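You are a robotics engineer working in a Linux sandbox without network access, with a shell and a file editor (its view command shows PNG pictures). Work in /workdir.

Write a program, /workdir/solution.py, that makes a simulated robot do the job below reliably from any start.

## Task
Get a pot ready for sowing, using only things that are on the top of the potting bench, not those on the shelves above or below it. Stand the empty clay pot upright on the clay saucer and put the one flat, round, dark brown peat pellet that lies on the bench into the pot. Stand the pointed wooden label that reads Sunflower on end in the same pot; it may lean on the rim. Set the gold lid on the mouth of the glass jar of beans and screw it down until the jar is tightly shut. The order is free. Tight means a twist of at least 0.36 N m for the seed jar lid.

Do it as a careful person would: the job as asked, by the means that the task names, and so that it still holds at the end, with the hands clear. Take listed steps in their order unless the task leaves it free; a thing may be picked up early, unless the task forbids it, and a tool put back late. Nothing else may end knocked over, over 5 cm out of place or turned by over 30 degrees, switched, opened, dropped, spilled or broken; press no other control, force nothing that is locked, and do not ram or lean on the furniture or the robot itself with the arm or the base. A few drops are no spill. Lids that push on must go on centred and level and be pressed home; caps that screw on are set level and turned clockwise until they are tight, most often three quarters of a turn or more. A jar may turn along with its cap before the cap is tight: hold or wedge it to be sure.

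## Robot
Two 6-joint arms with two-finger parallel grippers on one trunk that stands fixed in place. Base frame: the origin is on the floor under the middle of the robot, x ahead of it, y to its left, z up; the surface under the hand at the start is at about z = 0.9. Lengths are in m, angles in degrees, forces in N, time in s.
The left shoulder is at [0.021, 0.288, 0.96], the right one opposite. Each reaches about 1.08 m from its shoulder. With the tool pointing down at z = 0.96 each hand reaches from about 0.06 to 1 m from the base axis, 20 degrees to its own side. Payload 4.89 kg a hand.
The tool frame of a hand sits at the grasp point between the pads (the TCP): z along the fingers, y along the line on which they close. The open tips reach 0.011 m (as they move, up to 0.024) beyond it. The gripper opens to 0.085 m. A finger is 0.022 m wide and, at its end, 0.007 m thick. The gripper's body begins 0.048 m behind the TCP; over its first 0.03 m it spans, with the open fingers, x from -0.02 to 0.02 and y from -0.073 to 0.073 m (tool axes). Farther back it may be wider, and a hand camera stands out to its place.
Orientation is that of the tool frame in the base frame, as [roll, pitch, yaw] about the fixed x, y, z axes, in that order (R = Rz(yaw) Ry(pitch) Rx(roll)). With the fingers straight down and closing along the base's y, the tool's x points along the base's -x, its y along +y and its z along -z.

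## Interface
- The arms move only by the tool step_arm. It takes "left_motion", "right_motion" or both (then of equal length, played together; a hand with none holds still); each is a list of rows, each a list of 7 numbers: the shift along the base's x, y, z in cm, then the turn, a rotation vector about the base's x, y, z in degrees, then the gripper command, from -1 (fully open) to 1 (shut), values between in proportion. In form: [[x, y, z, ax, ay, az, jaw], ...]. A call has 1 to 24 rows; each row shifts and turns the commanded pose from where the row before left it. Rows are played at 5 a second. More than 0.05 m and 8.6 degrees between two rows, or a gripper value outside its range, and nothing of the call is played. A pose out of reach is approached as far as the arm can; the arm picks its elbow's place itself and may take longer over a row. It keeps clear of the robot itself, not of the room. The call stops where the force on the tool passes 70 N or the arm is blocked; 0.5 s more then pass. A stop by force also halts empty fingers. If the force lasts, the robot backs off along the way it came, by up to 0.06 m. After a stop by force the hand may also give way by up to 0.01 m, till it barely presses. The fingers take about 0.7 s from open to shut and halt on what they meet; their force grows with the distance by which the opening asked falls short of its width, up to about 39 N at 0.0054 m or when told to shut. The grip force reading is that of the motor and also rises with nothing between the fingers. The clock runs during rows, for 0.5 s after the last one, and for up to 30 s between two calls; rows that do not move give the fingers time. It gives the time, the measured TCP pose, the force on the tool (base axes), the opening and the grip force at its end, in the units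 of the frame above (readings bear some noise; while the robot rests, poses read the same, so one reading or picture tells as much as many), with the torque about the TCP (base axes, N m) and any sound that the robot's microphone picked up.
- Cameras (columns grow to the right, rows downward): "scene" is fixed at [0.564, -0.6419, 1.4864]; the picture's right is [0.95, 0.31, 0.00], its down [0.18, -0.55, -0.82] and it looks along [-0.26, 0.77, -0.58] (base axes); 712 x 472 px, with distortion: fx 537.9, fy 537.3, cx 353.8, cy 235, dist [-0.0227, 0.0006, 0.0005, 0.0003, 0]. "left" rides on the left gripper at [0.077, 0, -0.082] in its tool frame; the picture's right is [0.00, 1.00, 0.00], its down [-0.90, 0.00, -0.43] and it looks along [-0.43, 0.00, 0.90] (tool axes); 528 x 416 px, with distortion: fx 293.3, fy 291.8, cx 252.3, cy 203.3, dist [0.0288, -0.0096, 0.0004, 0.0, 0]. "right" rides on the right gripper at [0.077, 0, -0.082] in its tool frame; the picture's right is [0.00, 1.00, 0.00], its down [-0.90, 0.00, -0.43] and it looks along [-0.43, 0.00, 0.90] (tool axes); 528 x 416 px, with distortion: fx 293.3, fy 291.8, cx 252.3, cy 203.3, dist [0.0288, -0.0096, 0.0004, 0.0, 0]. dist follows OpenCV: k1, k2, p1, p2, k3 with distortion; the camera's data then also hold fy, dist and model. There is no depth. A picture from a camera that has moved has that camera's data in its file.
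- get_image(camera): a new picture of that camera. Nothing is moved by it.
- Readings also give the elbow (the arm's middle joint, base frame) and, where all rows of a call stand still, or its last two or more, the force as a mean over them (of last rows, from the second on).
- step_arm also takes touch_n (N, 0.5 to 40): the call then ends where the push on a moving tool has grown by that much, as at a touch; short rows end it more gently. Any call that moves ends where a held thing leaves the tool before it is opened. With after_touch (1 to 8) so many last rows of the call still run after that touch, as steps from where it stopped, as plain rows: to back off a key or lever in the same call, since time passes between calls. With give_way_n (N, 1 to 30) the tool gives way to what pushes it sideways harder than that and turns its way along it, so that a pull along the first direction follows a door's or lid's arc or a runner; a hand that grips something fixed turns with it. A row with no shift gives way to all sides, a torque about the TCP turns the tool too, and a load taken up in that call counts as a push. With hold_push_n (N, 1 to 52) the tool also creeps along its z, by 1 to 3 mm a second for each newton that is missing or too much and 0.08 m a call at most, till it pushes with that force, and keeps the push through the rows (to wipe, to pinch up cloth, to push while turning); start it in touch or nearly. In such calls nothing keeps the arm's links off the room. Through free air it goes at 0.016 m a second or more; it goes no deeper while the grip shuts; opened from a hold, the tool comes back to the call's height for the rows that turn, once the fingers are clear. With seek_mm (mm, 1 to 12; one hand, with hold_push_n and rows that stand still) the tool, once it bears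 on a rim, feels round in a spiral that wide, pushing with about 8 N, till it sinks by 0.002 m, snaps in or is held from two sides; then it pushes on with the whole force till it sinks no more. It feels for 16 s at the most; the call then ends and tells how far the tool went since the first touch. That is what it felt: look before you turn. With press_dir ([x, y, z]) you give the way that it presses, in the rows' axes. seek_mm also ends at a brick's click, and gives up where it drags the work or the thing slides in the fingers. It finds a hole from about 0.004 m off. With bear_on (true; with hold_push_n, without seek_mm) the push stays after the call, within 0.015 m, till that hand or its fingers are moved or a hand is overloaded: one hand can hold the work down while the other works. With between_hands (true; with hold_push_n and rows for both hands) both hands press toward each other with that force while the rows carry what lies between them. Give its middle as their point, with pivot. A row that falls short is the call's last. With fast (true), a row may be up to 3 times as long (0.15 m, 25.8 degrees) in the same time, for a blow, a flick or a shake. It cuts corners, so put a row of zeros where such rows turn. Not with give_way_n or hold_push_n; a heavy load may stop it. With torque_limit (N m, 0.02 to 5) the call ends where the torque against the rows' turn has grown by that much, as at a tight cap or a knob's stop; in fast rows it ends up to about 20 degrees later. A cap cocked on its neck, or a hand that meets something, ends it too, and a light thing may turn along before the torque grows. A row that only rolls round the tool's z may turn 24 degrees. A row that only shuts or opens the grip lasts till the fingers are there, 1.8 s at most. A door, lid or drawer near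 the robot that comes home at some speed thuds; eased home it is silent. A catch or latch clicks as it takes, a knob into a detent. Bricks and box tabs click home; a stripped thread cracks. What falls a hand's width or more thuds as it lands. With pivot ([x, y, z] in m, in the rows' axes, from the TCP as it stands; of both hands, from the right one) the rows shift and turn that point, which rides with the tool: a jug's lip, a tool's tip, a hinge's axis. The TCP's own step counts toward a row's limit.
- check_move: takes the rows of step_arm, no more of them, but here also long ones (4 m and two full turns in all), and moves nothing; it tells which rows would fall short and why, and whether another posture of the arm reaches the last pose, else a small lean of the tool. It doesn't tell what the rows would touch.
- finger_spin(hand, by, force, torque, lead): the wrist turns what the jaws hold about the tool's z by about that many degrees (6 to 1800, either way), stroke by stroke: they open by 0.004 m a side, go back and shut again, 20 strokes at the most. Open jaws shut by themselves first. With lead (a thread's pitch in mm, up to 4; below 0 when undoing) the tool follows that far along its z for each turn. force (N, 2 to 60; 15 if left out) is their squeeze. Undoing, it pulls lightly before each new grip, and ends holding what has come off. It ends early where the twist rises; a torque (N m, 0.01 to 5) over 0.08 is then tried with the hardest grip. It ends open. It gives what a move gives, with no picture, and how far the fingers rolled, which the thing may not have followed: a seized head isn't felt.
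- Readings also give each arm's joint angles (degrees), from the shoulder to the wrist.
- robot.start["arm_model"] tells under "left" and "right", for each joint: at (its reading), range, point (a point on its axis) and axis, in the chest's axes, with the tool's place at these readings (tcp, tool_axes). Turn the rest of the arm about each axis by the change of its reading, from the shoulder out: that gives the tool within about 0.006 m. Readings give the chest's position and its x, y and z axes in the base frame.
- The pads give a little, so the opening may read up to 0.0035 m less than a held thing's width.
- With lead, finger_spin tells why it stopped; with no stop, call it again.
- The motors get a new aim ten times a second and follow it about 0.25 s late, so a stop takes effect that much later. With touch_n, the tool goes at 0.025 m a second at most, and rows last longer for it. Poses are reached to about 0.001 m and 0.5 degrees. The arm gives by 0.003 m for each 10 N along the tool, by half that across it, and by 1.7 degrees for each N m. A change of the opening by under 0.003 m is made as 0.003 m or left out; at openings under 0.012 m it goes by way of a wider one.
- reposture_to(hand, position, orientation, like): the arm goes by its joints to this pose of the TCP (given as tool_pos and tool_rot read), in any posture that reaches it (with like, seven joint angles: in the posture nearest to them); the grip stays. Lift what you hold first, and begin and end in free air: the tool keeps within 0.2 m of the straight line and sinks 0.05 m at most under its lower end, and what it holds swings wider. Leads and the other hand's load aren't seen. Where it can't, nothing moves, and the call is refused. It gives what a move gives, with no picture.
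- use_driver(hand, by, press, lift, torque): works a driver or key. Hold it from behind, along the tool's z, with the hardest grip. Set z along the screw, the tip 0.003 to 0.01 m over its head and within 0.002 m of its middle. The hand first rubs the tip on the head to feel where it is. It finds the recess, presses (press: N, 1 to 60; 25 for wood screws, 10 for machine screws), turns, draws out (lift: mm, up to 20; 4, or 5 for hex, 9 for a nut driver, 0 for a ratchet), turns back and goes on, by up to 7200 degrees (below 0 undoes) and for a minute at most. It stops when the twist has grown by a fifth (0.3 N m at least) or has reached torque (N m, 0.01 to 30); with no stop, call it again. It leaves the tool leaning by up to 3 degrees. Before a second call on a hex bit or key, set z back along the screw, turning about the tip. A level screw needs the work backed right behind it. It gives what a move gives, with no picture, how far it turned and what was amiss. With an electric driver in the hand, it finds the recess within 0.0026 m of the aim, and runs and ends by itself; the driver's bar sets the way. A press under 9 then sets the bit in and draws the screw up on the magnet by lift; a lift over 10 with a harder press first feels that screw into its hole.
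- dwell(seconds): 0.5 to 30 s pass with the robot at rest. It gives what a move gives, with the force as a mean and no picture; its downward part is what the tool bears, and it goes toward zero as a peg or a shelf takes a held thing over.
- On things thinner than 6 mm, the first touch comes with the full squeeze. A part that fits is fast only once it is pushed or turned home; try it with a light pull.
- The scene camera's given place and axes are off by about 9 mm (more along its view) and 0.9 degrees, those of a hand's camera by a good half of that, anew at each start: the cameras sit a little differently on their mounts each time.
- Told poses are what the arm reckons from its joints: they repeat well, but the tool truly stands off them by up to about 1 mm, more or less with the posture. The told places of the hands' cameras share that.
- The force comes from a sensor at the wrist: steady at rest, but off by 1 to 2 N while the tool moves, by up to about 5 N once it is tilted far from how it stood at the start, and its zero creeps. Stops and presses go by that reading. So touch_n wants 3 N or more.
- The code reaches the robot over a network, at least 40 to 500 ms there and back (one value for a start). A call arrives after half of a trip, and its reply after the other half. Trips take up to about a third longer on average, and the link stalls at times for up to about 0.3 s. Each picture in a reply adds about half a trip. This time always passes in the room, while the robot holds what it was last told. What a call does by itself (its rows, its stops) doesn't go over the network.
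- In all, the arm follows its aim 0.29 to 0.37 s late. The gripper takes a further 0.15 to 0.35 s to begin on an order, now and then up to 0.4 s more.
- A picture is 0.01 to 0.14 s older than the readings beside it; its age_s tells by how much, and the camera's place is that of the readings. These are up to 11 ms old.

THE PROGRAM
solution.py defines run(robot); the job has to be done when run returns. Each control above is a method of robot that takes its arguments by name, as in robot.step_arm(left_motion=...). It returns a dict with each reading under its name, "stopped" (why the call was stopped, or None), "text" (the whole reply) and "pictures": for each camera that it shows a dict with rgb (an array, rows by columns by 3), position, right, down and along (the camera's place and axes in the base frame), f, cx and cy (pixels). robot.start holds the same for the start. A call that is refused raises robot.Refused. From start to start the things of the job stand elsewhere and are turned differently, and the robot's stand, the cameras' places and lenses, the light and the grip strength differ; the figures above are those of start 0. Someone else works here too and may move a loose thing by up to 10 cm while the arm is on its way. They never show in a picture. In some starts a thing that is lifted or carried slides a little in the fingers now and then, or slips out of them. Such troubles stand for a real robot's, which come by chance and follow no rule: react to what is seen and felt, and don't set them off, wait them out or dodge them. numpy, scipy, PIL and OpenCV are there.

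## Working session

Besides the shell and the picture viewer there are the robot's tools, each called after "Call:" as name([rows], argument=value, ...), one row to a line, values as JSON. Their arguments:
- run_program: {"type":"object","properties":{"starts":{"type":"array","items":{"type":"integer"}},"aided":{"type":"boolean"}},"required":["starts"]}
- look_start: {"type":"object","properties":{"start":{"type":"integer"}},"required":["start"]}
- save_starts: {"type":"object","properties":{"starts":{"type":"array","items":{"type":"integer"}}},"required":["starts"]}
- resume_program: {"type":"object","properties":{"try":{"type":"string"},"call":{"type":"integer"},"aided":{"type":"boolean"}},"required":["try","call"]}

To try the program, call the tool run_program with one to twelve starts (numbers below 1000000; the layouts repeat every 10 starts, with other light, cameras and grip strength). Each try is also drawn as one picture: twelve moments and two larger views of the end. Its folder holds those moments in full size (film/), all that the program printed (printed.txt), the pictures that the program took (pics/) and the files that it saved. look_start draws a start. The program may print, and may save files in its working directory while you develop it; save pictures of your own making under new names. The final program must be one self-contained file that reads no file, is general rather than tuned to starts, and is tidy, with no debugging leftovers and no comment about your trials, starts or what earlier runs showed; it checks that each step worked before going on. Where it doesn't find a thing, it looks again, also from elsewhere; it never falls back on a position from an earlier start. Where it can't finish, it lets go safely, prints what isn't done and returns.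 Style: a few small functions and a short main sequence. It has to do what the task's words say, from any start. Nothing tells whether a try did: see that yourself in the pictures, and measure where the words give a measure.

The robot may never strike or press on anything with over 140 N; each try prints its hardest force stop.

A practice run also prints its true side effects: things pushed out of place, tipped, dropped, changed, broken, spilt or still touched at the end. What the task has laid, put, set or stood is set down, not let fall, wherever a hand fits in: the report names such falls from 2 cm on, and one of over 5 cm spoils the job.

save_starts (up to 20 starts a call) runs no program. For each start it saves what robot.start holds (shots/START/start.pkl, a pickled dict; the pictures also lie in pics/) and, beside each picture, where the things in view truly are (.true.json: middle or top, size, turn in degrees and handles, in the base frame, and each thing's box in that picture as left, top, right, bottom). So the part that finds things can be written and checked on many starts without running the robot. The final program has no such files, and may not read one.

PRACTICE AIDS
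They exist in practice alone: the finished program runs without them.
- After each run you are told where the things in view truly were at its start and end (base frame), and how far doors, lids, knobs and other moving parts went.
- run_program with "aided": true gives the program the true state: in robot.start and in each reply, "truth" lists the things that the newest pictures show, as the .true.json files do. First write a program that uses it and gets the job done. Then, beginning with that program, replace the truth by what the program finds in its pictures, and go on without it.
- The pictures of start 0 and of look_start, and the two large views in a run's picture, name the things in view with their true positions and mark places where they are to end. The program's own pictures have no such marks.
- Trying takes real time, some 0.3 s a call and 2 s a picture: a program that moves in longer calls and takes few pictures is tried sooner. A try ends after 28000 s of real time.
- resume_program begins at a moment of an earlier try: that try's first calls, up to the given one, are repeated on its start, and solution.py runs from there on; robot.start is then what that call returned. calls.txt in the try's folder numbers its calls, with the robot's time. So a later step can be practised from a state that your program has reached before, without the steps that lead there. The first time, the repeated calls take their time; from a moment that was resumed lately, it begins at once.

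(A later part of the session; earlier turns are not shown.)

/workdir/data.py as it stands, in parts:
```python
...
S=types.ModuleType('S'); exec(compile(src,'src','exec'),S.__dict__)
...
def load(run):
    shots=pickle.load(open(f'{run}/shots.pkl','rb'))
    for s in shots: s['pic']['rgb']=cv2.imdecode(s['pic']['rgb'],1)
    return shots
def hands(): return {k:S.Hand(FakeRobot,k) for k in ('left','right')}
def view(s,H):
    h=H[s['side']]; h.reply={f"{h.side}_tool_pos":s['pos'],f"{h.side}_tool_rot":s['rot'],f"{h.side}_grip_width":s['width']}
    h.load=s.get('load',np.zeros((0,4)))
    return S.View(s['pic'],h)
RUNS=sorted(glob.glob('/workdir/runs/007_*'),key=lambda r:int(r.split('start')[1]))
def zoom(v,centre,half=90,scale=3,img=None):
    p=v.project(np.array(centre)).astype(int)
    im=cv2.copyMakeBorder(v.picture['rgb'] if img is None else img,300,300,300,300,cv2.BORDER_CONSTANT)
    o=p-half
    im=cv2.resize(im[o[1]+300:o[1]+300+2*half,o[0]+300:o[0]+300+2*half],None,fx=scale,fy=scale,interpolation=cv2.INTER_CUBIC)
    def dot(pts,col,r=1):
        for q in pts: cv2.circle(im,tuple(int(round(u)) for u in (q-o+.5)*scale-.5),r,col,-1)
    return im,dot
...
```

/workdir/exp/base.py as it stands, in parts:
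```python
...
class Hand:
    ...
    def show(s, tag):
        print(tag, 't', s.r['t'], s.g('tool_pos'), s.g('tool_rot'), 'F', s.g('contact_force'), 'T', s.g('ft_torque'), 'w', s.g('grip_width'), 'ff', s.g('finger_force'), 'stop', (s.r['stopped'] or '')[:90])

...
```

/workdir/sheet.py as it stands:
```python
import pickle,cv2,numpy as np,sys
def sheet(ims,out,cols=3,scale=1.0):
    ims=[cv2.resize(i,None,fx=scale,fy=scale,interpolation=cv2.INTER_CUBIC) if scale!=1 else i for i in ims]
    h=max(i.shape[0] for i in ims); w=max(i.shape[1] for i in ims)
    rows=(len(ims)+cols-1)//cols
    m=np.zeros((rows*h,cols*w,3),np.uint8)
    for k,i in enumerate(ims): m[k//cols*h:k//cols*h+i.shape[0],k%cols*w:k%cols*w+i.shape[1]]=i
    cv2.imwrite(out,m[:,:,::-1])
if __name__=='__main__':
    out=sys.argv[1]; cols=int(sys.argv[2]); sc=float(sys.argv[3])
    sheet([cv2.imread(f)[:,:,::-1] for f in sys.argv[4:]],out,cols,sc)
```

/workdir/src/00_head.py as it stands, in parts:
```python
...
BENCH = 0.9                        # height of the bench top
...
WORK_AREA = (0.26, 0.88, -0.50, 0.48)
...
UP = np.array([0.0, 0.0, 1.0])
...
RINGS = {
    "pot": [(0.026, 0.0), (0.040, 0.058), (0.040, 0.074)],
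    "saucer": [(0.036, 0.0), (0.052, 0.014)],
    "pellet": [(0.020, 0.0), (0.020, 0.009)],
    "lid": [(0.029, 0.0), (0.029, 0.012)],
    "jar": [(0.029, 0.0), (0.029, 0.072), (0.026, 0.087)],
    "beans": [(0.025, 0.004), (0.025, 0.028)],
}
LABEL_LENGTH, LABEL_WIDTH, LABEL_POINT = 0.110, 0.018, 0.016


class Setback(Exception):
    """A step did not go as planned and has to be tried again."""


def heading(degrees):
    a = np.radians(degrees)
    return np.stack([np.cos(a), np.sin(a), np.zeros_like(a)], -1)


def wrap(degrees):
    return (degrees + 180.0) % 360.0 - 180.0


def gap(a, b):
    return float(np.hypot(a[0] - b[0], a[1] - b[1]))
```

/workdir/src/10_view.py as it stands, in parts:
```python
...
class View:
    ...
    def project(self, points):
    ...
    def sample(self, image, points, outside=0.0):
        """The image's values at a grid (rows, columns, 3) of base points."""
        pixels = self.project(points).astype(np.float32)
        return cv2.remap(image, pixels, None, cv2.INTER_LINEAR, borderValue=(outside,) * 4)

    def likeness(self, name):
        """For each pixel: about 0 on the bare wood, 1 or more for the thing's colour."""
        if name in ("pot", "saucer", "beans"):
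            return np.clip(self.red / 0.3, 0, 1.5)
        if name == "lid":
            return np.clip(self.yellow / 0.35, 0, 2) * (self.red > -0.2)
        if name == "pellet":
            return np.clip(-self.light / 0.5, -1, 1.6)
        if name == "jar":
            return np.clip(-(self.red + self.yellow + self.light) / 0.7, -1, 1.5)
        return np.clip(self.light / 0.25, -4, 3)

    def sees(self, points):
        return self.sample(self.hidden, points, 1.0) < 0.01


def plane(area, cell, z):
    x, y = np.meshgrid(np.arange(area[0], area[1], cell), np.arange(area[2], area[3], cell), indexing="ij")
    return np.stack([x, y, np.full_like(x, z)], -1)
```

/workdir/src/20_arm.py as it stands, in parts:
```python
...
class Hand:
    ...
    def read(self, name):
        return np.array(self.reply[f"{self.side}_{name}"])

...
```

```bash
cd /workdir && cat > src/15_find.py <<'E'


# ---------------------------------------------------------------- finding things

def top_of(name):
    return RINGS[name][-1][1] if name in RINGS else 0.003


def body(name, place):
    """Points whose hull is a thing that stands or lies at a place (x, y, z of the foot, yaw)."""
    if name == "label":
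        end, side = LABEL_LENGTH / 2, LABEL_WIDTH / 2
        corners = np.array([(end, 0), (end - LABEL_POINT, side), (-end, side), (-end, -side), (end - LABEL_POINT, -side)])
        return place[:3] + top_of(name) * UP + corners @ heading(place[3] + np.array([0.0, 90.0]))
    circle = heading(np.arange(0.0, 360.0, 5.0))
    return np.vstack([place[:3] + radius * circle + height * UP for radius, height in RINGS[name]])


def outline(view, points):
    """Evenly spread pixels round the hull of points, and the outward normals there."""
    hull = cv2.convexHull(view.project(points).astype(np.float32))[:, 0].astype(float)
    sides = np.roll(hull, -1, 0) - hull
    lengths = np.linalg.norm(sides, axis=1) + 1e-9
    ends = np.cumsum(lengths)
    at = (np.arange(OUTLINE_POINTS) + 0.5) / OUTLINE_POINTS * ends[-1]
    k = np.searchsorted(ends, at)
    along = sides[k] / lengths[k, None]
    return hull[k] + along * (at - ends[k] + lengths[k])[:, None], along[:, ::-1] * [1, -1]


class Edges:
    """The steps in a picture's likeness to a thing that lie within reach (pixels) of its expected outline."""

    def __init__(self, view, likeness, points, reach):
        self.view = view
        pixels, normals = outline(view, points)
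        offsets = np.arange(-reach - 2, reach + 2.1, 0.5)
        across = pixels[:, None] + offsets[:, None] * normals[:, None]
        seen = pick(view.hidden, across, 1.0).max(1) < 0.01
        profiles = pick(likeness, across)
        falls = (profiles[:, :-8] + profiles[:, 2:-6] - profiles[:, 6:-2] - profiles[:, 8:]) / 2
        offsets = offsets[4:-4]
        peak = (falls * (1 - 0.4 * (offsets / reach)**2)).argmax(1)
        strength = falls[np.arange(len(falls)), peak]
        weights = np.maximum(falls - 0.5 * strength[:, None], 1e-9) * (np.abs(offsets - offsets[peak, None]) <= 2.5)
        found = seen & (strength > 0.2)
        self.pixels = (pixels + normals * (weights @ offsets / weights.sum(1))[:, None])[found]
        self.normals, self.seen = normals[found], seen.sum()

    def misfit(self, points):
        """How far (pixels) each step lies outside the outline of points."""
        return np.sum(self.pixels * self.normals, 1) - (self.view.project(points) @ self.normals.T).max(0)


class Sighting:
    """A thing's outline fitted to a picture; fit and seen are the shares of it that match and that show."""

    def __init__(self, view, name, guess):
        self.view, self.name, self.place, self.fit, self.seen = view, name, np.array(guess, float), 0.0, 0.0
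        if name == "beans":
            self.fit, self.seen = 1.0, view.sees(body(name, guess)[None]).mean()
            return
        likeness = view.likeness(name)
        if name in ("pot", "saucer", "lid"):
            likeness = likeness * np.exp(view.light)       # so weighted, shadows do not shift a colour's edge
        for reach in (10, 6, 3):
            self.edges = Edges(view, likeness, body(name, self.place), reach + 2 * (not view.hand.calibrated))
            if len(self.edges.pixels) < 15:
                return
            change = least_squares(self.misfit, np.zeros(4), loss="cauchy", f_scale=reach / 5, max_nfev=12).x
            self.place = self.moved(change)
        size = np.ptp(view.project(body(name, self.place)), axis=0).min()
        swell = np.clip(change[3], *np.array([-1, 1]) * (1.0 + size * (0.015 if view.hand.calibrated else 0.04)))
        self.seen = self.edges.seen / OUTLINE_POINTS
        self.fit = np.sum(np.abs(self.edges.misfit(body(name, self.place)) - swell) < 1.0 + 0.006 * size) / self.edges.seen

    def moved(self, change):
        return self.place + [change[0] / 1000, change[1] / 1000, 0.0, change[2]]

    def misfit(self, change):
        return np.r_[self.edges.misfit(body(self.name, self.moved(change))) - change[3], change * [0.01, 0.01, 0.01, 0.3]]

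    def convincing(self):
        """Whether the outline fits and the colours inside and round it are those of the thing."""
        view, (least_fit, least_seen, *limits) = self.view, LOOKS[self.name]
        if self.fit < least_fit or self.seen < least_seen:
            return False
        pixels, normals = outline(view, body(self.name, self.place))
        middle = pixels.mean(0)
        maps = np.dstack([view.red, view.yellow, view.light, view.hidden])
        inside = middle + (pixels - middle) * np.array([0.15, 0.35, 0.55, 0.75])[:, None, None]
        grain = np.median(np.abs(pick(view.light - cv2.GaussianBlur(view.light, (0, 0), 2), inside)))
        face, around = (pick(maps, at, 1.0) for at in (inside, pixels + normals * np.array([5, 7])[:, None, None]))
        face, around = face[face[..., 3] < 0.01], around[around[..., 3] < 0.01]
        if min(len(face), len(around)) < 20:
            return False
        red, yellow, light, _ = np.median(face, axis=0)
        measures = (red, yellow, light - np.median(around[:, 2]), np.ptp(np.percentile(face[:, 2], [10, 90])), grain,
                    np.mean(np.abs(around[:, :2]).max(1) < 0.15))
        return all(low <= value <= high for value, (low, high) in zip(measures, limits))


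def stencils(name, cell):
    """Masks of a thing's face and of its surroundings as seen from above, with the yaw that they stand for."""
    x, y = np.mgrid[-0.07:0.0701:cell, -0.07:0.0701:cell]
    if name != "label":
        beyond = np.hypot(x, y) - RINGS[name][-1][0]
        yield beyond < -0.002, (beyond > 0.003) & (beyond < 0.012), 0.0
        return
    for yaw in range(0, 180, 6):
        along, across = np.abs(np.tensordot(heading(yaw + np.array([0.0, 90.0]))[:, :2], [x, y], 1))
        beyond = np.maximum(along - LABEL_LENGTH / 2, across - LABEL_WIDTH / 2)
        yield beyond < -0.001, (beyond > 0.001) & (beyond < 0.007), yaw


def candidates(view, name, area, foot):
    """The few places in an area where a picture is most like a thing."""
    cell = 0.0025
    points = plane(np.add(area, [-0.07, 0.07, -0.07, 0.07]), cell, foot + top_of(name))
    seen = view.sees(points).astype(np.float32)
    likeness = view.sample(view.likeness(name), points)
    if name in ("label", "pellet"):
        seen *= view.sample(np.maximum(np.abs(view.red), np.abs(view.yellow)), points) < 0.22
    elif name == "beans":
        likeness = np.minimum(likeness, view.sample(view.likeness("pellet"), points)).clip(0, 0.8)
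    scores, yaws = [], []
    for *masks, yaw in stencils(name, cell):
        shares = [cv2.filter2D(seen, -1, mask / mask.sum()) for mask in masks]
        face, around = (cv2.filter2D(np.minimum(likeness, 1.2) * seen, -1, mask / mask.sum()) / (share + 0.02) for mask, share in zip(masks, shares))
        scores.append((face - around) * (shares[0] > 0.6) * (shares[1] > 0.4))
        yaws.append(yaw)
    score, yaw = np.max(scores, 0), np.array(yaws)[np.argmax(scores, 0)]
    peaks = (score == ndimage.maximum_filter(score, 15)) & (score > 0.3)
    peaks &= (points[..., :2] > area[::2]).all(-1) & (points[..., :2] < area[1::2]).all(-1)
    order = np.argsort(-score[peaks])[:10 if name == "label" else 5]
    turns = (0, 180) if name == "label" else (0,)
    return [np.array([x, y, foot, angle + turn]) for (x, y, _), angle in zip(points[peaks][order], yaw[peaks][order]) for turn in turns]


def find(view, name, area=WORK_AREA, foot=BENCH):
    """The best sighting of a thing in an area of a picture, or None."""
    sightings = [Sighting(view, name, guess) for guess in candidates(view, name, area, foot)]
    return max((s for s in sightings if s.convincing()), key=lambda s: s.fit * s.seen, default=None)
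E
python3 - <<'E'
p='/workdir/src/10_view.py'
s=open(p).read()
s=s.replace('''        pixels = self.project(points).astype(np.float32)
        return cv2.remap(image, pixels, None, cv2.INTER_LINEAR, borderValue=(outside,) * 4)
''','''        return pick(image, self.project(points), outside)
''')
s=s.replace('''def plane(''','''def pick(image, pixels, outside=0.0):
    return cv2.remap(image, pixels.astype(np.float32), None, cv2.INTER_LINEAR, borderValue=(outside,) * 4)


def plane(''')
open(p,'w').write(s)
p='/workdir/src/00_head.py'
s=open(p).read()
s=s.replace('''0.110, 0.018, 0.016
''','''0.110, 0.018, 0.016
OUTLINE_POINTS = 72

# How things look: the least shares of the outline that fit and that show, then the ranges of their redness, yellowness,
# brightness against the surroundings, spread of brightness, fine grain, and of the share of wood round them.
ANY = (-9.0, 9.0)
LOOKS = {
    "pot": (0.55, 0.5, (0.25, 1.3), ANY, (-2.5, -0.2), (0.6, 9.0), ANY, ANY),
    "saucer": (0.6, 0.5, (0.25, 0.55), (-0.1, 0.2), (-0.4, 0.6), (0.0, 0.6), ANY, ANY),
    "pellet": (0.5, 0.7, (-0.04, 0.15), (-0.19, -0.03), (-1.0, -0.25), (0.0, 0.35), ANY, (0.4, 1.0)),
    "label": (0.7, 0.8, (-0.14, 0.06), (-0.08, 0.1), (0.1, 0.7), ANY, ANY, (0.7, 1.0)),
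    "lid": (0.6, 0.5, (-0.12, 0.2), (0.28, 1.0), ANY, ANY, ANY, ANY),
    "jar": (0.5, 0.5, ANY, (-0.4, 0.05), (-3.0, -0.4), ANY, (0.015, 9.0), ANY),
    "beans": (0.0, 0.8, (0.12, 0.9), (-0.3, 0.04), (-1.6, -0.45), (0.5, 9.0), (0.03, 9.0), (0.6, 1.0)),
}
''')
open(p,'w').write(s)
E
cat > t5.py <<'E'
from data import *
import collections,time,sys
np.set_printoptions(precision=3,suppress=True,linewidth=200)
t0=time.time()
for ri in range(int(sys.argv[1]),12,2):
    r=RUNS[ri]
    sh=load(r); H=hands(); cnt=collections.Counter(); miss=[]
    for k,s in enumerate(sh):
        v=view(s,H)
        for n in ('lid','saucer','pot','pellet','beans','label','jar'):
            tn='jar' if n=='beans' else n
            if s['tag'] not in ('survey',tn) and k%3: continue
            if n=='jar' and not (s['tag']=='jar' and sh[k+1]['tag']!='jar'): continue
            G=S.find(v,n); c=np.array(s['truth'][tn])
            if G is None:
                if s['tag']==tn: miss.append((k,n))
                continue
            if S.gap(G.place,c)>0.03 or (n=='label' and abs(S.wrap(G.place[3]-c[3]))>8): print('  FALSE',ri,k,n,G.place,c,round(G.fit,2),round(G.seen,2))
            elif s['tag']=='survey': cnt[n]+=1
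    print(ri,dict(cnt),'missed close',miss,flush=True)
print(time.time()-t0)
E
export OMP_NUM_THREADS=1 OPENBLAS_NUM_THREADS=1; python3 t5.py 0 >o1.txt & python3 t5.py 1 >o2.txt; wait; cat o1.txt o2.txt
```

```text
0 {'lid': 3, 'saucer': 5, 'pellet': 5, 'beans': 6, 'pot': 3, 'label': 4} missed close []
2 {'lid': 5, 'beans': 5, 'saucer': 5, 'pellet': 6, 'pot': 3, 'label': 2} missed close [(35, 'pellet'), (36, 'label'), (37, 'label'), (38, 'label'), (39, 'label'), (41, 'label')]
  FALSE 4 3 label [  0.375  -0.226   0.9   136.476] [  0.388  -0.222   0.9   316.   ] 0.78 0.83
  FALSE 4 36 label [  0.383  -0.219   0.9   138.033] [  0.388  -0.222   0.9   316.   ] 0.71 1.0
4 {'lid': 5, 'pellet': 6, 'beans': 5, 'saucer': 5, 'pot': 3, 'label': 2} missed close [(37, 'label')]
6 {'lid': 5, 'beans': 3, 'saucer': 5, 'pot': 4, 'label': 6, 'pellet': 3} missed close [(16, 'beans'), (17, 'beans')]
  FALSE 8 3 beans [0.725 0.087 0.9   0.   ] [  0.756   0.086   0.9   355.   ] 1.0 1.0
  FALSE 8 6 beans [0.723 0.067 0.9   0.   ] [  0.756   0.086   0.9   355.   ] 1.0 1.0
  FALSE 8 7 beans [0.705 0.07  0.9   0.   ] [  0.756   0.086   0.9   355.   ] 1.0 1.0
  FALSE 8 7 label [  0.577  -0.33    0.9   342.014] [  0.582  -0.328   0.9   163.   ] 0.86 0.81
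  FALSE 8 41 label [  0.577  -0.335   0.9   342.156] [  0.582  -0.328   0.9   163.   ] 0.74 1.0
8 {'lid': 6, 'saucer': 4, 'pellet': 6, 'beans': 1, 'pot': 3, 'label': 2} missed close [(29, 'saucer'), (30, 'pellet'), (31, 'pellet'), (32, 'pellet'), (33, 'pellet'), (34, 'pellet'), (35, 'pellet')]
10 {'lid': 3, 'saucer': 6, 'pellet': 5, 'beans': 6, 'pot': 3, 'label': 4} missed close [(41, 'label')]
169.68425345420837
  FALSE 1 3 label [  0.366  -0.174   0.9   180.098] [ 0.394 -0.173  0.9    0.   ] 0.75 1.0
  FALSE 1 4 label [  0.378  -0.173   0.9   179.938] [ 0.394 -0.173  0.9    0.   ] 0.75 1.0
  FALSE 1 35 label [  0.378  -0.175   0.9   180.039] [ 0.394 -0.173  0.9    0.   ] 0.72 1.0
  FALSE 1 39 label [  0.383  -0.171   0.9   180.122] [ 0.394 -0.173  0.9    0.   ] 0.78 1.0
  FALSE 1 40 label [  0.375  -0.174   0.9   179.758] [ 0.394 -0.173  0.9    0.   ] 0.71 1.0
1 {'lid': 4, 'beans': 3, 'saucer': 5, 'pellet': 6, 'pot': 2} missed close [(32, 'pellet'), (36, 'label')]
  FALSE 3 0 label [  0.522   0.063   0.9   272.003] [  0.376  -0.326   0.9   357.   ] 0.78 0.94
  FALSE 3 4 beans [ 0.505 -0.05   0.9    0.   ] [  0.519  -0.017   0.9   308.   ] 1.0 1.0
  FALSE 3 5 beans [ 0.52 -0.05  0.9   0.  ] [  0.519  -0.017   0.9   308.   ] 1.0 1.0
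  FALSE 3 21 label [  0.354  -0.317   0.9   177.227] [  0.376  -0.326   0.9   357.   ] 0.85 1.0
  FALSE 3 24 label [  0.784  -0.143   0.9   270.79 ] [  0.376  -0.326   0.9   357.   ] 0.83 0.81
3 {'lid': 6, 'saucer': 3, 'beans': 4, 'pot': 3, 'pellet': 2, 'label': 1} missed close [(38, 'label'), (40, 'label')]
5 {'lid': 5, 'saucer': 3, 'beans': 4, 'pellet': 4, 'pot': 2, 'label': 3} missed close []
  FALSE 7 41 label [  0.539  -0.25    0.9   276.652] [ 0.535 -0.239  0.9   98.   ] 0.86 0.97
7 {'lid': 6, 'saucer': 4, 'pellet': 5, 'beans': 4, 'pot': 4, 'label': 4} missed close [(14, 'beans'), (16, 'beans')]
  FALSE 9 0 label [  0.587   0.392   0.9   277.721] [ 0.401 -0.202  0.9   90.   ] 0.83 0.81
  FALSE 9 27 beans [0.555 0.05  0.9   0.   ] [  0.547   0.082   0.9   118.   ] 1.0 1.0
  FALSE 9 36 label [  0.396  -0.215   0.9   271.564] [ 0.401 -0.202  0.9   90.   ] 0.76 1.0
  FALSE 9 37 label [  0.397  -0.217   0.9   269.755] [ 0.401 -0.202  0.9   90.   ] 0.78 1.0
  FALSE 9 39 label [  0.404  -0.215   0.9   269.256] [ 0.401 -0.202  0.9   90.   ] 0.76 1.0
  FALSE 9 40 label [  0.401  -0.215   0.9   269.214] [ 0.401 -0.202  0.9   90.   ] 0.76 1.0
  FALSE 9 41 label [  0.395  -0.215   0.9   269.999] [ 0.401 -0.202  0.9   90.   ] 0.76 1.0
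9 {'lid': 6, 'pellet': 5, 'beans': 6, 'saucer': 5, 'pot': 3, 'label': 3} missed close [(29, 'saucer'), (38, 'label')]
  FALSE 11 40 label [  0.381  -0.171   0.9   180.326] [ 0.394 -0.173  0.9    0.   ] 0.79 1.0
11 {'lid': 5, 'beans': 3, 'saucer': 5, 'pellet': 6, 'pot': 2, 'label': 2} missed close [(39, 'label')]
164.09694290161133
```

```bash
cd /workdir && cat > t7.py <<'E'
from data import *
from sheet import sheet
import sys
ims=[]
for ri,k in eval(sys.argv[1]):
    sh=load(RUNS[ri]); ims.append(sh[k]['pic']['rgb'])
sheet(ims,'view/a.png',4,0.9)
E
python3 t7.py "[(8,30),(8,33),(8,35),(2,35),(1,32),(2,36),(2,38),(2,41),(6,16),(7,14),(3,0),(9,0)]"
```

```text
(no output)
```

View /workdir/view/a.png

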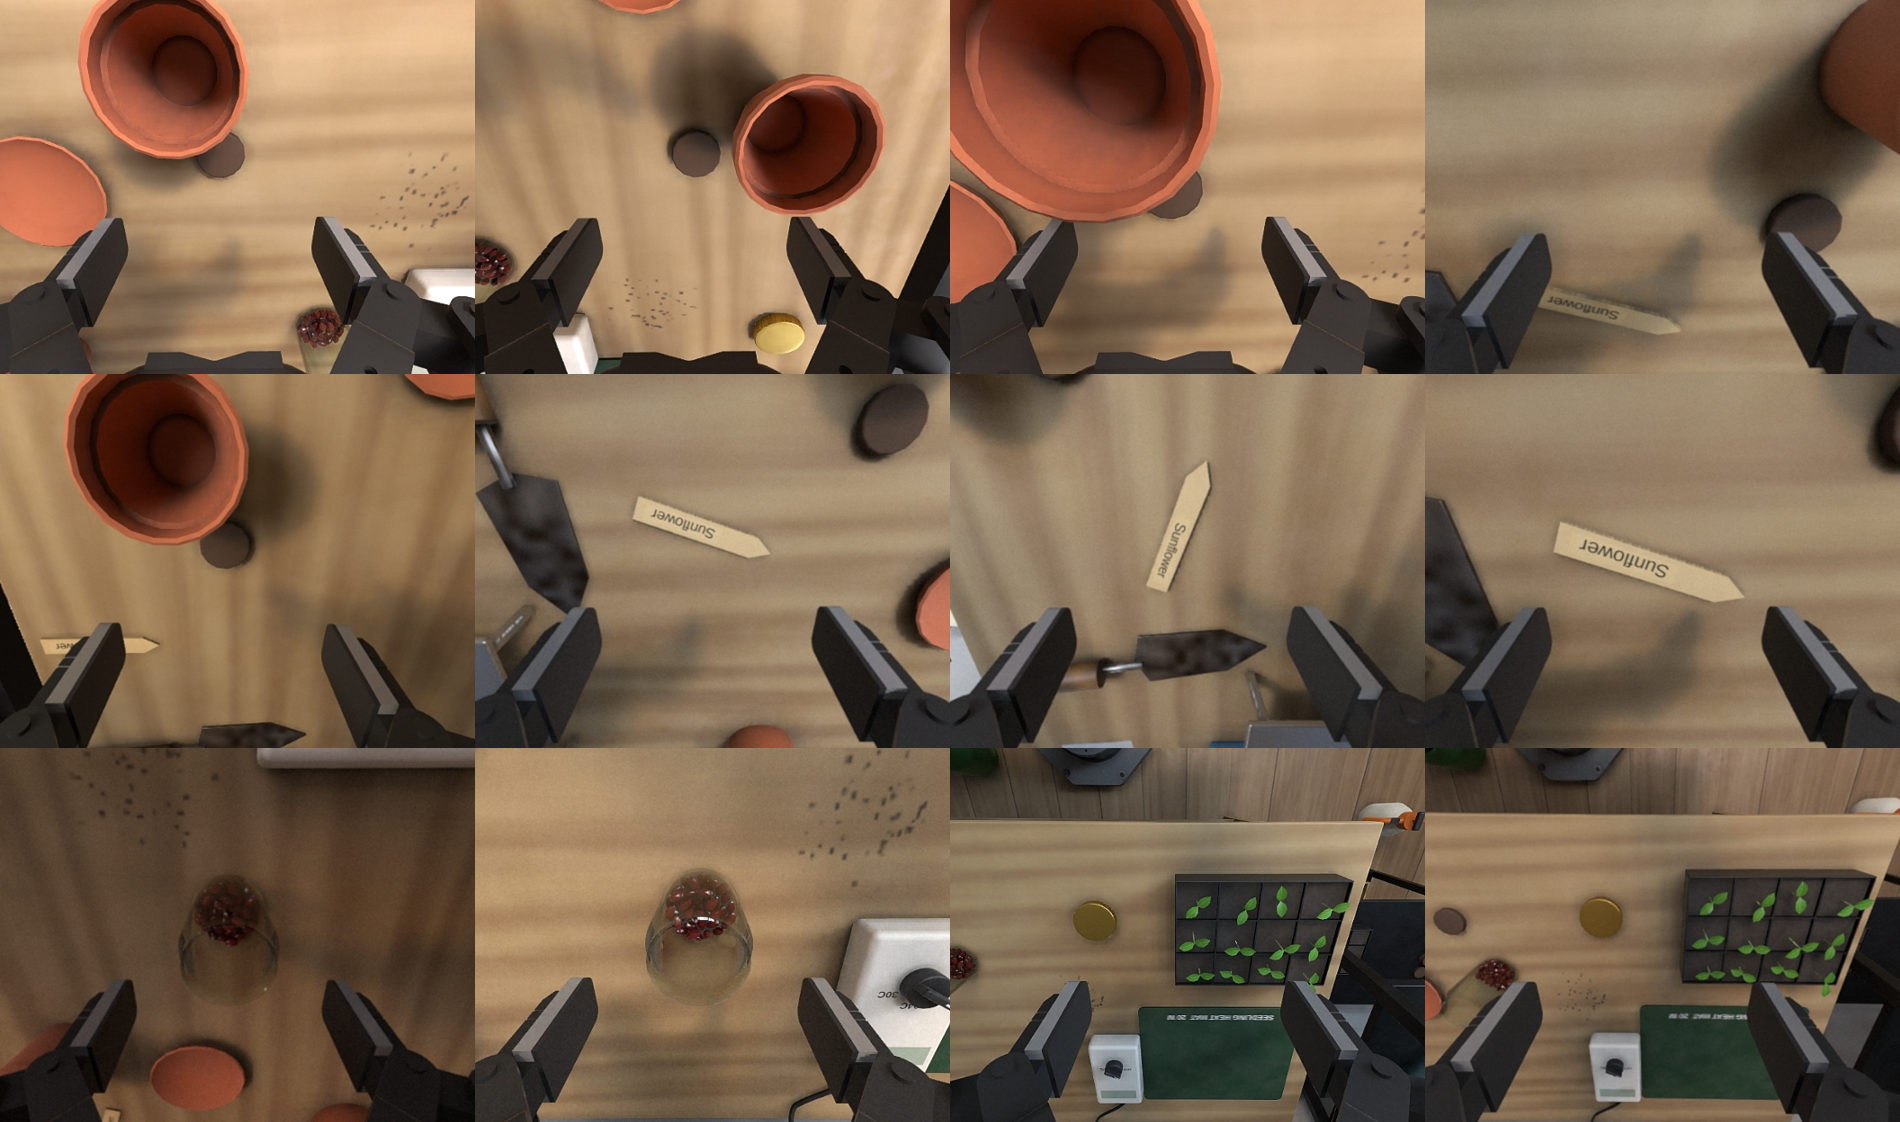

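```bash
cd /workdir && python3 - <<'E'
p='/workdir/src/10_view.py'
s=open(p).read()
s=s.replace('''            return np.clip(-self.light / 0.5, -1, 1.6)
''','''            tint = np.clip((self.red - self.yellow) / 0.15, -0.5, 1.2) * (self.red < 0.2)
            return 0.6 * tint + 0.4 * np.clip(-self.light / 0.55, -1, 1.1)
''')
open(p,'w').write(s)
p='/workdir/src/00_head.py'
s=open(p).read()
s=s.replace('"beans": [(0.025, 0.004), (0.025, 0.028)]','"beans": [(0.026, 0.002), (0.026, 0.014)]')
s=s.replace('(-1.0, -0.25), (0.0, 0.35)','(-1.0, -0.1), (0.0, 0.7)')
s=s.replace('(-1.6, -0.45), (0.5, 9.0), (0.03, 9.0)','(-1.6, -0.35), (0.4, 9.0), (0.025, 9.0)')
open(p,'w').write(s)
p='/workdir/src/15_find.py'
s=open(p).read()
s=s.replace('''        for reach in (10, 6, 3):
''','''        for reach in (10, 6, 3):
            if name == "label" and reach == 6:
                self.place = between_ends(view, self.place)
''')
s=s.replace('''        self.normals, self.seen = normals[found], seen.sum()
''','''        shares = 1 / np.sum(normals @ normals.T > 0.95, 1)          # each side counts alike, however short it is
        self.normals, self.seen = normals[found], seen @ shares / shares.sum()
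        self.shares = shares[found] / max(seen @ shares, 1e-6)
''')
s=s.replace('''        self.seen = self.edges.seen / OUTLINE_POINTS
        self.fit = np.sum(np.abs(self.edges.misfit(body(name, self.place)) - swell) < 1.0 + 0.006 * size) / self.edges.seen
''','''        self.seen = self.edges.seen
        self.fit = self.edges.shares @ (np.abs(self.edges.misfit(body(name, self.place)) - swell) < 1.0 + 0.006 * size)
''')
s=s.replace('''class Sighting:''','''def between_ends(view, place):
    """A label's place, shifted along it and perhaps turned round, so that its blunt end and its point match."""
    across, shifts, best = np.linspace(-0.007, 0.007, 8), np.arange(-0.04, 0.04, 0.001), (-np.inf, place)
    for yaw in (place[3], place[3] + 180):
        ahead, aside = heading(yaw + np.array([0.0, 90.0]))
        steps = []
        for end, depth in ((-LABEL_LENGTH / 2, -0.002), (LABEL_LENGTH / 2 - np.abs(across) * 2 * LABEL_POINT / LABEL_WIDTH, 0.003)):
            rim = place[:3] + top_of("label") * UP + (shifts[:, None] + end + 0 * across)[..., None] * ahead + across[:, None] * aside
            step = view.sample(view.light, rim - depth * ahead) - view.sample(view.light, rim + depth * ahead)
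            steps.append(np.percentile(step, 30, axis=1))
        score = np.minimum(*(ndimage.maximum_filter1d(step, 7) for step in steps)) + 0.1 * sum(steps)
        if score.max() > best[0]:
            best = score.max(), np.r_[place[:3] + shifts[score.argmax()] * ahead, yaw]
    return best[1]


class Sighting:''')
s=s.replace('''        likeness = np.minimum(likeness, view.sample(view.likeness("pellet"), points)).clip(0, 0.8)''','''        likeness = np.minimum(likeness, view.sample(-view.light / 0.5, points)).clip(0, 0.8)''')
s=s.replace('''    turns = (0, 180) if name == "label" else (0,)
    return [np.array([x, y, foot, angle + turn]) for (x, y, _), angle in zip(points[peaks][order], yaw[peaks][order]) for turn in turns]
''','''    return [np.array([x, y, foot, angle]) for (x, y, _), angle in zip(points[peaks][order], yaw[peaks][order])]
''')
open(p,'w').write(s)
E
export OMP_NUM_THREADS=1 OPENBLAS_NUM_THREADS=1; python3 t5.py 0 >o1.txt & python3 t5.py 1 >o2.txt; wait; cat o1.txt o2.txt
```

```text
0 {'lid': 3, 'saucer': 5, 'pellet': 5, 'beans': 6, 'pot': 3, 'label': 3} missed close [(41, 'label')]
2 {'lid': 5, 'beans': 5, 'saucer': 5, 'pellet': 6, 'pot': 3, 'label': 2} missed close [(18, 'beans'), (35, 'pellet'), (36, 'label'), (37, 'label'), (38, 'label'), (39, 'label'), (41, 'label')]
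4 {'lid': 5, 'pellet': 6, 'beans': 5, 'saucer': 5, 'pot': 3, 'label': 2} missed close []
6 {'lid': 5, 'beans': 3, 'saucer': 5, 'pot': 4, 'label': 6, 'pellet': 3} missed close [(16, 'beans'), (17, 'beans')]
  FALSE 8 7 beans [0.725 0.075 0.9   0.   ] [  0.756   0.086   0.9   355.   ] 1.0 1.0
8 {'lid': 6, 'saucer': 4, 'pellet': 6, 'beans': 3, 'pot': 3, 'label': 2} missed close [(29, 'saucer'), (35, 'pellet')]
10 {'lid': 3, 'saucer': 6, 'pellet': 5, 'beans': 6, 'pot': 3, 'label': 3} missed close []
153.63370561599731
1 {'lid': 4, 'beans': 3, 'saucer': 5, 'pellet': 6, 'pot': 2, 'label': 2} missed close [(35, 'label'), (40, 'label')]
3 {'lid': 6, 'saucer': 3, 'beans': 6, 'pot': 3, 'pellet': 2, 'label': 1} missed close [(38, 'label'), (40, 'label')]
5 {'lid': 5, 'saucer': 3, 'beans': 4, 'pellet': 4, 'pot': 2, 'label': 3} missed close [(38, 'label')]
7 {'lid': 6, 'saucer': 4, 'pellet': 5, 'beans': 4, 'pot': 5, 'label': 4} missed close [(36, 'label'), (37, 'label'), (38, 'label')]
9 {'lid': 6, 'pellet': 5, 'beans': 6, 'saucer': 5, 'pot': 3, 'label': 2} missed close [(29, 'saucer'), (41, 'label')]
11 {'lid': 5, 'beans': 3, 'saucer': 5, 'pellet': 6, 'pot': 2, 'label': 2} missed close []
152.5897114276886
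```

```bash
cd /workdir && cat > t8.py <<'E'
from data import *
from sheet import sheet
import sys
np.set_printoptions(precision=3,suppress=True,linewidth=200)
ims=[]
for ri,k,n in eval(sys.argv[1]):
    sh=load(RUNS[ri]); H=hands(); [view(s,H) for s in sh[:8]]; s=sh[k]; v=view(s,H); c=np.array(s['truth'][n if n!='beans' else 'jar'])
    C=S.candidates(v,n,S.WORK_AREA,0.9)
    print(ri,k,c,[ (i,g) for i,g in enumerate(C) if S.gap(g,c)<0.05], len(C))
    im,dot=zoom(v,c[:3],130,2)
    for g in C:
        if S.gap(g,c)<0.05:
            G=S.Sighting(v,n,g); print('    ',G.place,G.fit,G.seen,G.convincing())
            dot(S.outline(v,S.body(n,g))[0],(255,0,0)); dot(S.outline(v,S.body(n,G.place))[0],(0,0,255))
            if n!='beans': dot(G.edges.pixels,(0,255,0))
    ims.append(im)
sheet(ims,'view/a.png',4)
E
python3 t8.py "[(0,41,'label'),(2,36,'label'),(2,38,'label'),(1,35,'label'),(3,38,'label'),(7,36,'label'),(9,41,'label'),(6,16,'beans')]"
```

```text
0 41 [  0.556  -0.304   0.9   329.   ] [(2, array([  0.56 ,  -0.305,   0.9  , 150.   ])), (7, array([ 0.543, -0.34 ,  0.9  , 78.   ]))] 10
     [  0.557  -0.305   0.9   328.647] 0.39310344827586197 1.0000000000000002 False
     [  0.539  -0.346   0.9   254.125] 0.16148330596606456 1.0000000000000002 False
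2 36 [ 0.574 -0.244  0.9   70.   ] [(3, array([ 0.568, -0.245,  0.9  , 72.   ]))] 10
     [ 0.568 -0.245  0.9   71.939] 0.6738916256157634 1.0000000000000002 False
2 38 [ 0.574 -0.244  0.9   70.   ] [(0, array([ 0.573, -0.245,  0.9  , 72.   ]))] 10
     [ 0.574 -0.241  0.9   71.972] 0.6740740740740738 1.0000000000000004 False
1 35 [ 0.394 -0.173  0.9    0.   ] [(2, array([ 0.378, -0.175,  0.9  ,  0.   ]))] 10
     [ 0.398 -0.175  0.9    0.039] 0.65 1.0 False
3 38 [  0.376  -0.326   0.9   357.   ] [(4, array([ 0.373, -0.325,  0.9  ,  0.   ]))] 10
     [ 0.377 -0.325  0.9    0.004] 0.3637803320561941 1.0000000000000002 False
7 36 [ 0.535 -0.239  0.9   98.   ] [(1, array([ 0.535, -0.243,  0.9  , 96.   ]))] 10
     [ 0.535 -0.24   0.9   96.013] 0.5363984674329499 1.0000000000000004 False
9 41 [ 0.401 -0.202  0.9   90.   ] [(1, array([ 0.395, -0.215,  0.9  , 90.   ])), (5, array([ 0.425, -0.24 ,  0.9  , 96.   ]))] 8
     [ 0.395 -0.204  0.9   89.895] 0.5651067323481115 1.0000000000000004 False
     [ 0.417 -0.211  0.9   94.678] 0.22294670846394987 0.7857142857142856 False
6 16 [  0.652   0.165   0.9   130.   ] [(0, array([0.653, 0.167, 0.9  , 0.   ]))] 1
     [0.653 0.167 0.9   0.   ] 1.0 1.0 False
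```

View /workdir/view/a.png

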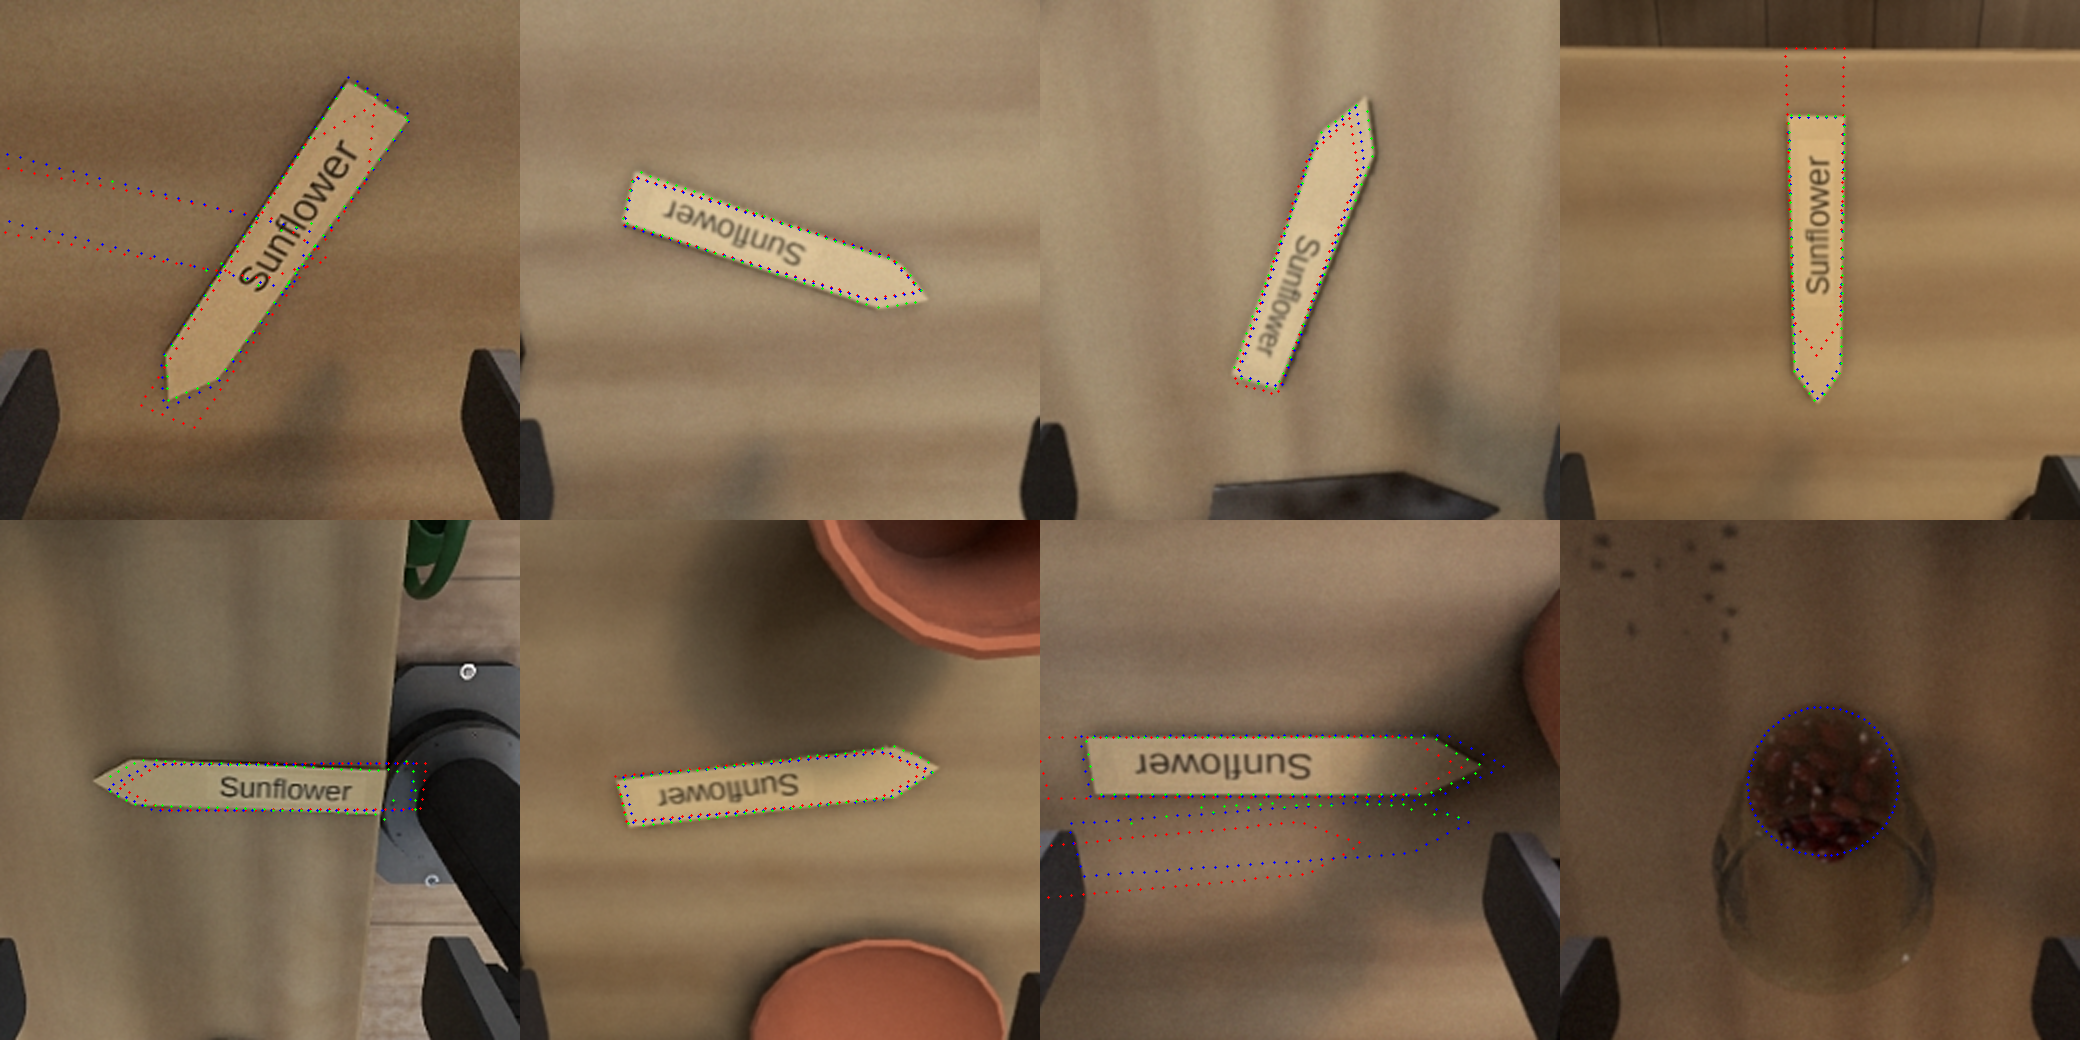

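```bash
cd /workdir && python3 - <<'E'
p='/workdir/src/15_find.py'
s=open(p).read()
a=s.index('        for reach in (10, 6, 3):'); b=s.index('    def convincing')
s=s[:a]+'''        change = np.zeros(4)
        for reach in (11, 7, 3):
            if name == "label" and reach == 7:
                self.place, change[3] = between_ends(view, self.place), 0.0
            change[:3] = 0.0
            self.edges = Edges(view, likeness, self.shape(change), reach)
            if len(self.edges.pixels) < 15:
                return
            change = least_squares(self.misfit, change, loss="cauchy", f_scale=reach / 5, max_nfev=15).x
            self.place += [change[0] / 1000, change[1] / 1000, 0.0, change[2]]
        size = np.ptp(view.project(body(name, self.place)), axis=0).min()
        leeway = 200 / size + (2.5 if view.hand.calibrated else 8.0)
        misfit = self.edges.misfit(self.shape([0, 0, 0, np.clip(change[3], -leeway, leeway)]))
        self.fit, self.seen = self.edges.shares @ (np.abs(misfit) < 1.0 + 0.006 * size), self.edges.seen

    def shape(self, change):
        """The thing's points, shifted (mm), turned (degrees) and enlarged (per cent)."""
        points = body(self.name, self.place + [change[0] / 1000, change[1] / 1000, 0.0, change[2]])
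        return points + (points - points.mean(0)) * change[3] / 100

    def misfit(self, change):
        return np.r_[self.edges.misfit(self.shape(change)), change * [0.01, 0.01, 0.01, 0.1]]

'''+s[b:]
s=s.replace("        return all(low <= value","        self.measures = measures\n        return all(low <= value")
open(p,'w').write(s)
E
sed -i 's/G.convincing())/G.convincing(),np.array(getattr(G,"measures",0)))/' t8.py
python3 t8.py "[(0,41,'label'),(2,36,'label'),(2,38,'label'),(1,35,'label'),(3,38,'label'),(7,36,'label'),(9,41,'label'),(6,16,'beans'),(6,17,'beans'),(2,18,'beans'),(8,29,'saucer')]"
export OMP_NUM_THREADS=1 OPENBLAS_NUM_THREADS=1; python3 t5.py 0 >o1.txt & python3 t5.py 1 >o2.txt; wait; cat o1.txt o2.txt
```

```text
0 41 [  0.556  -0.304   0.9   329.   ] [(2, array([  0.56 ,  -0.305,   0.9  , 150.   ])), (7, array([ 0.543, -0.34 ,  0.9  , 78.   ]))] 10
     [  0.557  -0.304   0.9   329.824] 0.7912315270935961 1.0000000000000002 True [-0.033  0.008  0.388  0.516  0.055  1.   ]
     [  0.538  -0.344   0.9   255.155] 0.16148330596606456 1.0000000000000002 False 0
2 36 [ 0.574 -0.244  0.9   70.   ] [(3, array([ 0.568, -0.245,  0.9  , 72.   ]))] 10
     [ 0.569 -0.243  0.9   70.886] 0.7931034482758621 1.0000000000000002 True [-0.043  0.001  0.354  0.296  0.037  1.   ]
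2 38 [ 0.574 -0.244  0.9   70.   ] [(0, array([ 0.573, -0.245,  0.9  , 72.   ]))] 10
     [ 0.575 -0.24   0.9   70.826] 0.9343915343915341 1.0000000000000004 True [-0.037  0.007  0.362  0.276  0.029  1.   ]
1 35 [ 0.394 -0.173  0.9    0.   ] [(2, array([ 0.378, -0.175,  0.9  ,  0.   ]))] 10
     [ 0.399 -0.175  0.9   -0.038] 1.0000000000000002 1.0 True [-0.046 -0.008  0.344  0.347  0.04   1.   ]
3 38 [  0.376  -0.326   0.9   357.   ] [(4, array([ 0.373, -0.325,  0.9  ,  0.   ]))] 10
     [ 0.376 -0.325  0.9    0.011] 0.3440102171136653 1.0000000000000002 False 0
7 36 [ 0.535 -0.239  0.9   98.   ] [(1, array([ 0.535, -0.243,  0.9  , 96.   ]))] 10
     [ 0.535 -0.24   0.9   96.666] 0.8731034482758618 1.0000000000000004 True [-0.036  0.019  0.293  0.369  0.043  1.   ]
9 41 [ 0.401 -0.202  0.9   90.   ] [(1, array([ 0.395, -0.215,  0.9  , 90.   ])), (5, array([ 0.425, -0.24 ,  0.9  , 96.   ]))] 8
     [ 0.395 -0.204  0.9   90.   ] 0.25049261083743835 1.0000000000000004 False 0
     [ 0.417 -0.212  0.9   92.292] 0.3616527942925089 0.8285714285714285 False 0
6 16 [  0.652   0.165   0.9   130.   ] [(0, array([0.653, 0.167, 0.9  , 0.   ]))] 1
     [0.653 0.167 0.9   0.   ] 1.0 1.0 False [ 0.257  0.04  -0.766  0.722  0.054  0.993]
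6 17 [  0.652   0.165   0.9   130.   ] [(0, array([0.653, 0.162, 0.9  , 0.   ]))] 1
     [0.653 0.162 0.9   0.   ] 1.0 1.0 False [ 0.244  0.042 -0.661  0.671  0.06   1.   ]
2 18 [ 0.485  0.026  0.9   38.   ] [(0, array([0.483, 0.027, 0.9  , 0.   ]))] 2
     [0.483 0.027 0.9   0.   ] 1.0 1.0 False [ 0.683 -0.147 -0.672  1.035  0.102  0.569]
8 29 [  0.577  -0.174   0.9   164.   ] [(0, array([ 0.563, -0.18 ,  0.9  ,  0.   ]))] 1
     [ 0.565 -0.179  0.9    0.   ] 1.0000000000000002 1.0 True [ 0.374  0.047 -0.076  0.219  0.002  0.993]
  FALSE 0 4 pellet [ 0.509 -0.414  0.9   -0.   ] [  0.601  -0.06    0.9   168.   ] 0.52 1.0
0 {'lid': 3, 'saucer': 5, 'pellet': 5, 'beans': 6, 'pot': 3, 'label': 3} missed close [(40, 'label')]
2 {'lid': 5, 'beans': 5, 'saucer': 5, 'pellet': 6, 'pot': 3, 'label': 2} missed close [(18, 'beans'), (35, 'pellet'), (40, 'label')]
4 {'lid': 5, 'pellet': 6, 'beans': 5, 'saucer': 5, 'pot': 3, 'label': 2} missed close [(40, 'label')]
6 {'lid': 5, 'beans': 3, 'saucer': 5, 'pot': 4, 'label': 6, 'pellet': 3} missed close [(16, 'beans'), (17, 'beans')]
  FALSE 8 7 beans [0.725 0.075 0.9   0.   ] [  0.756   0.086   0.9   355.   ] 1.0 1.0
8 {'lid': 6, 'saucer': 4, 'pellet': 6, 'beans': 3, 'pot': 3, 'label': 3} missed close [(35, 'pellet'), (37, 'label'), (38, 'label'), (40, 'label'), (41, 'label')]
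10 {'lid': 3, 'saucer': 6, 'pellet': 5, 'beans': 6, 'pot': 3, 'label': 3} missed close []
149.93237233161926
1 {'lid': 4, 'beans': 3, 'saucer': 5, 'pellet': 6, 'pot': 2, 'label': 2} missed close []
3 {'lid': 6, 'saucer': 3, 'beans': 6, 'pot': 3, 'pellet': 2} missed close [(35, 'label'), (36, 'label'), (37, 'label'), (38, 'label'), (40, 'label')]
5 {'lid': 5, 'saucer': 3, 'beans': 4, 'pellet': 4, 'pot': 2, 'label': 3} missed close [(39, 'label')]
7 {'lid': 6, 'saucer': 4, 'pellet': 5, 'beans': 4, 'pot': 4, 'label': 4} missed close []
9 {'lid': 6, 'pellet': 5, 'beans': 6, 'saucer': 5, 'pot': 3, 'label': 2} missed close [(38, 'label'), (39, 'label'), (40, 'label'), (41, 'label')]
11 {'lid': 5, 'beans': 3, 'saucer': 5, 'pellet': 6, 'pot': 2, 'label': 2} missed close []
150.32609367370605
```

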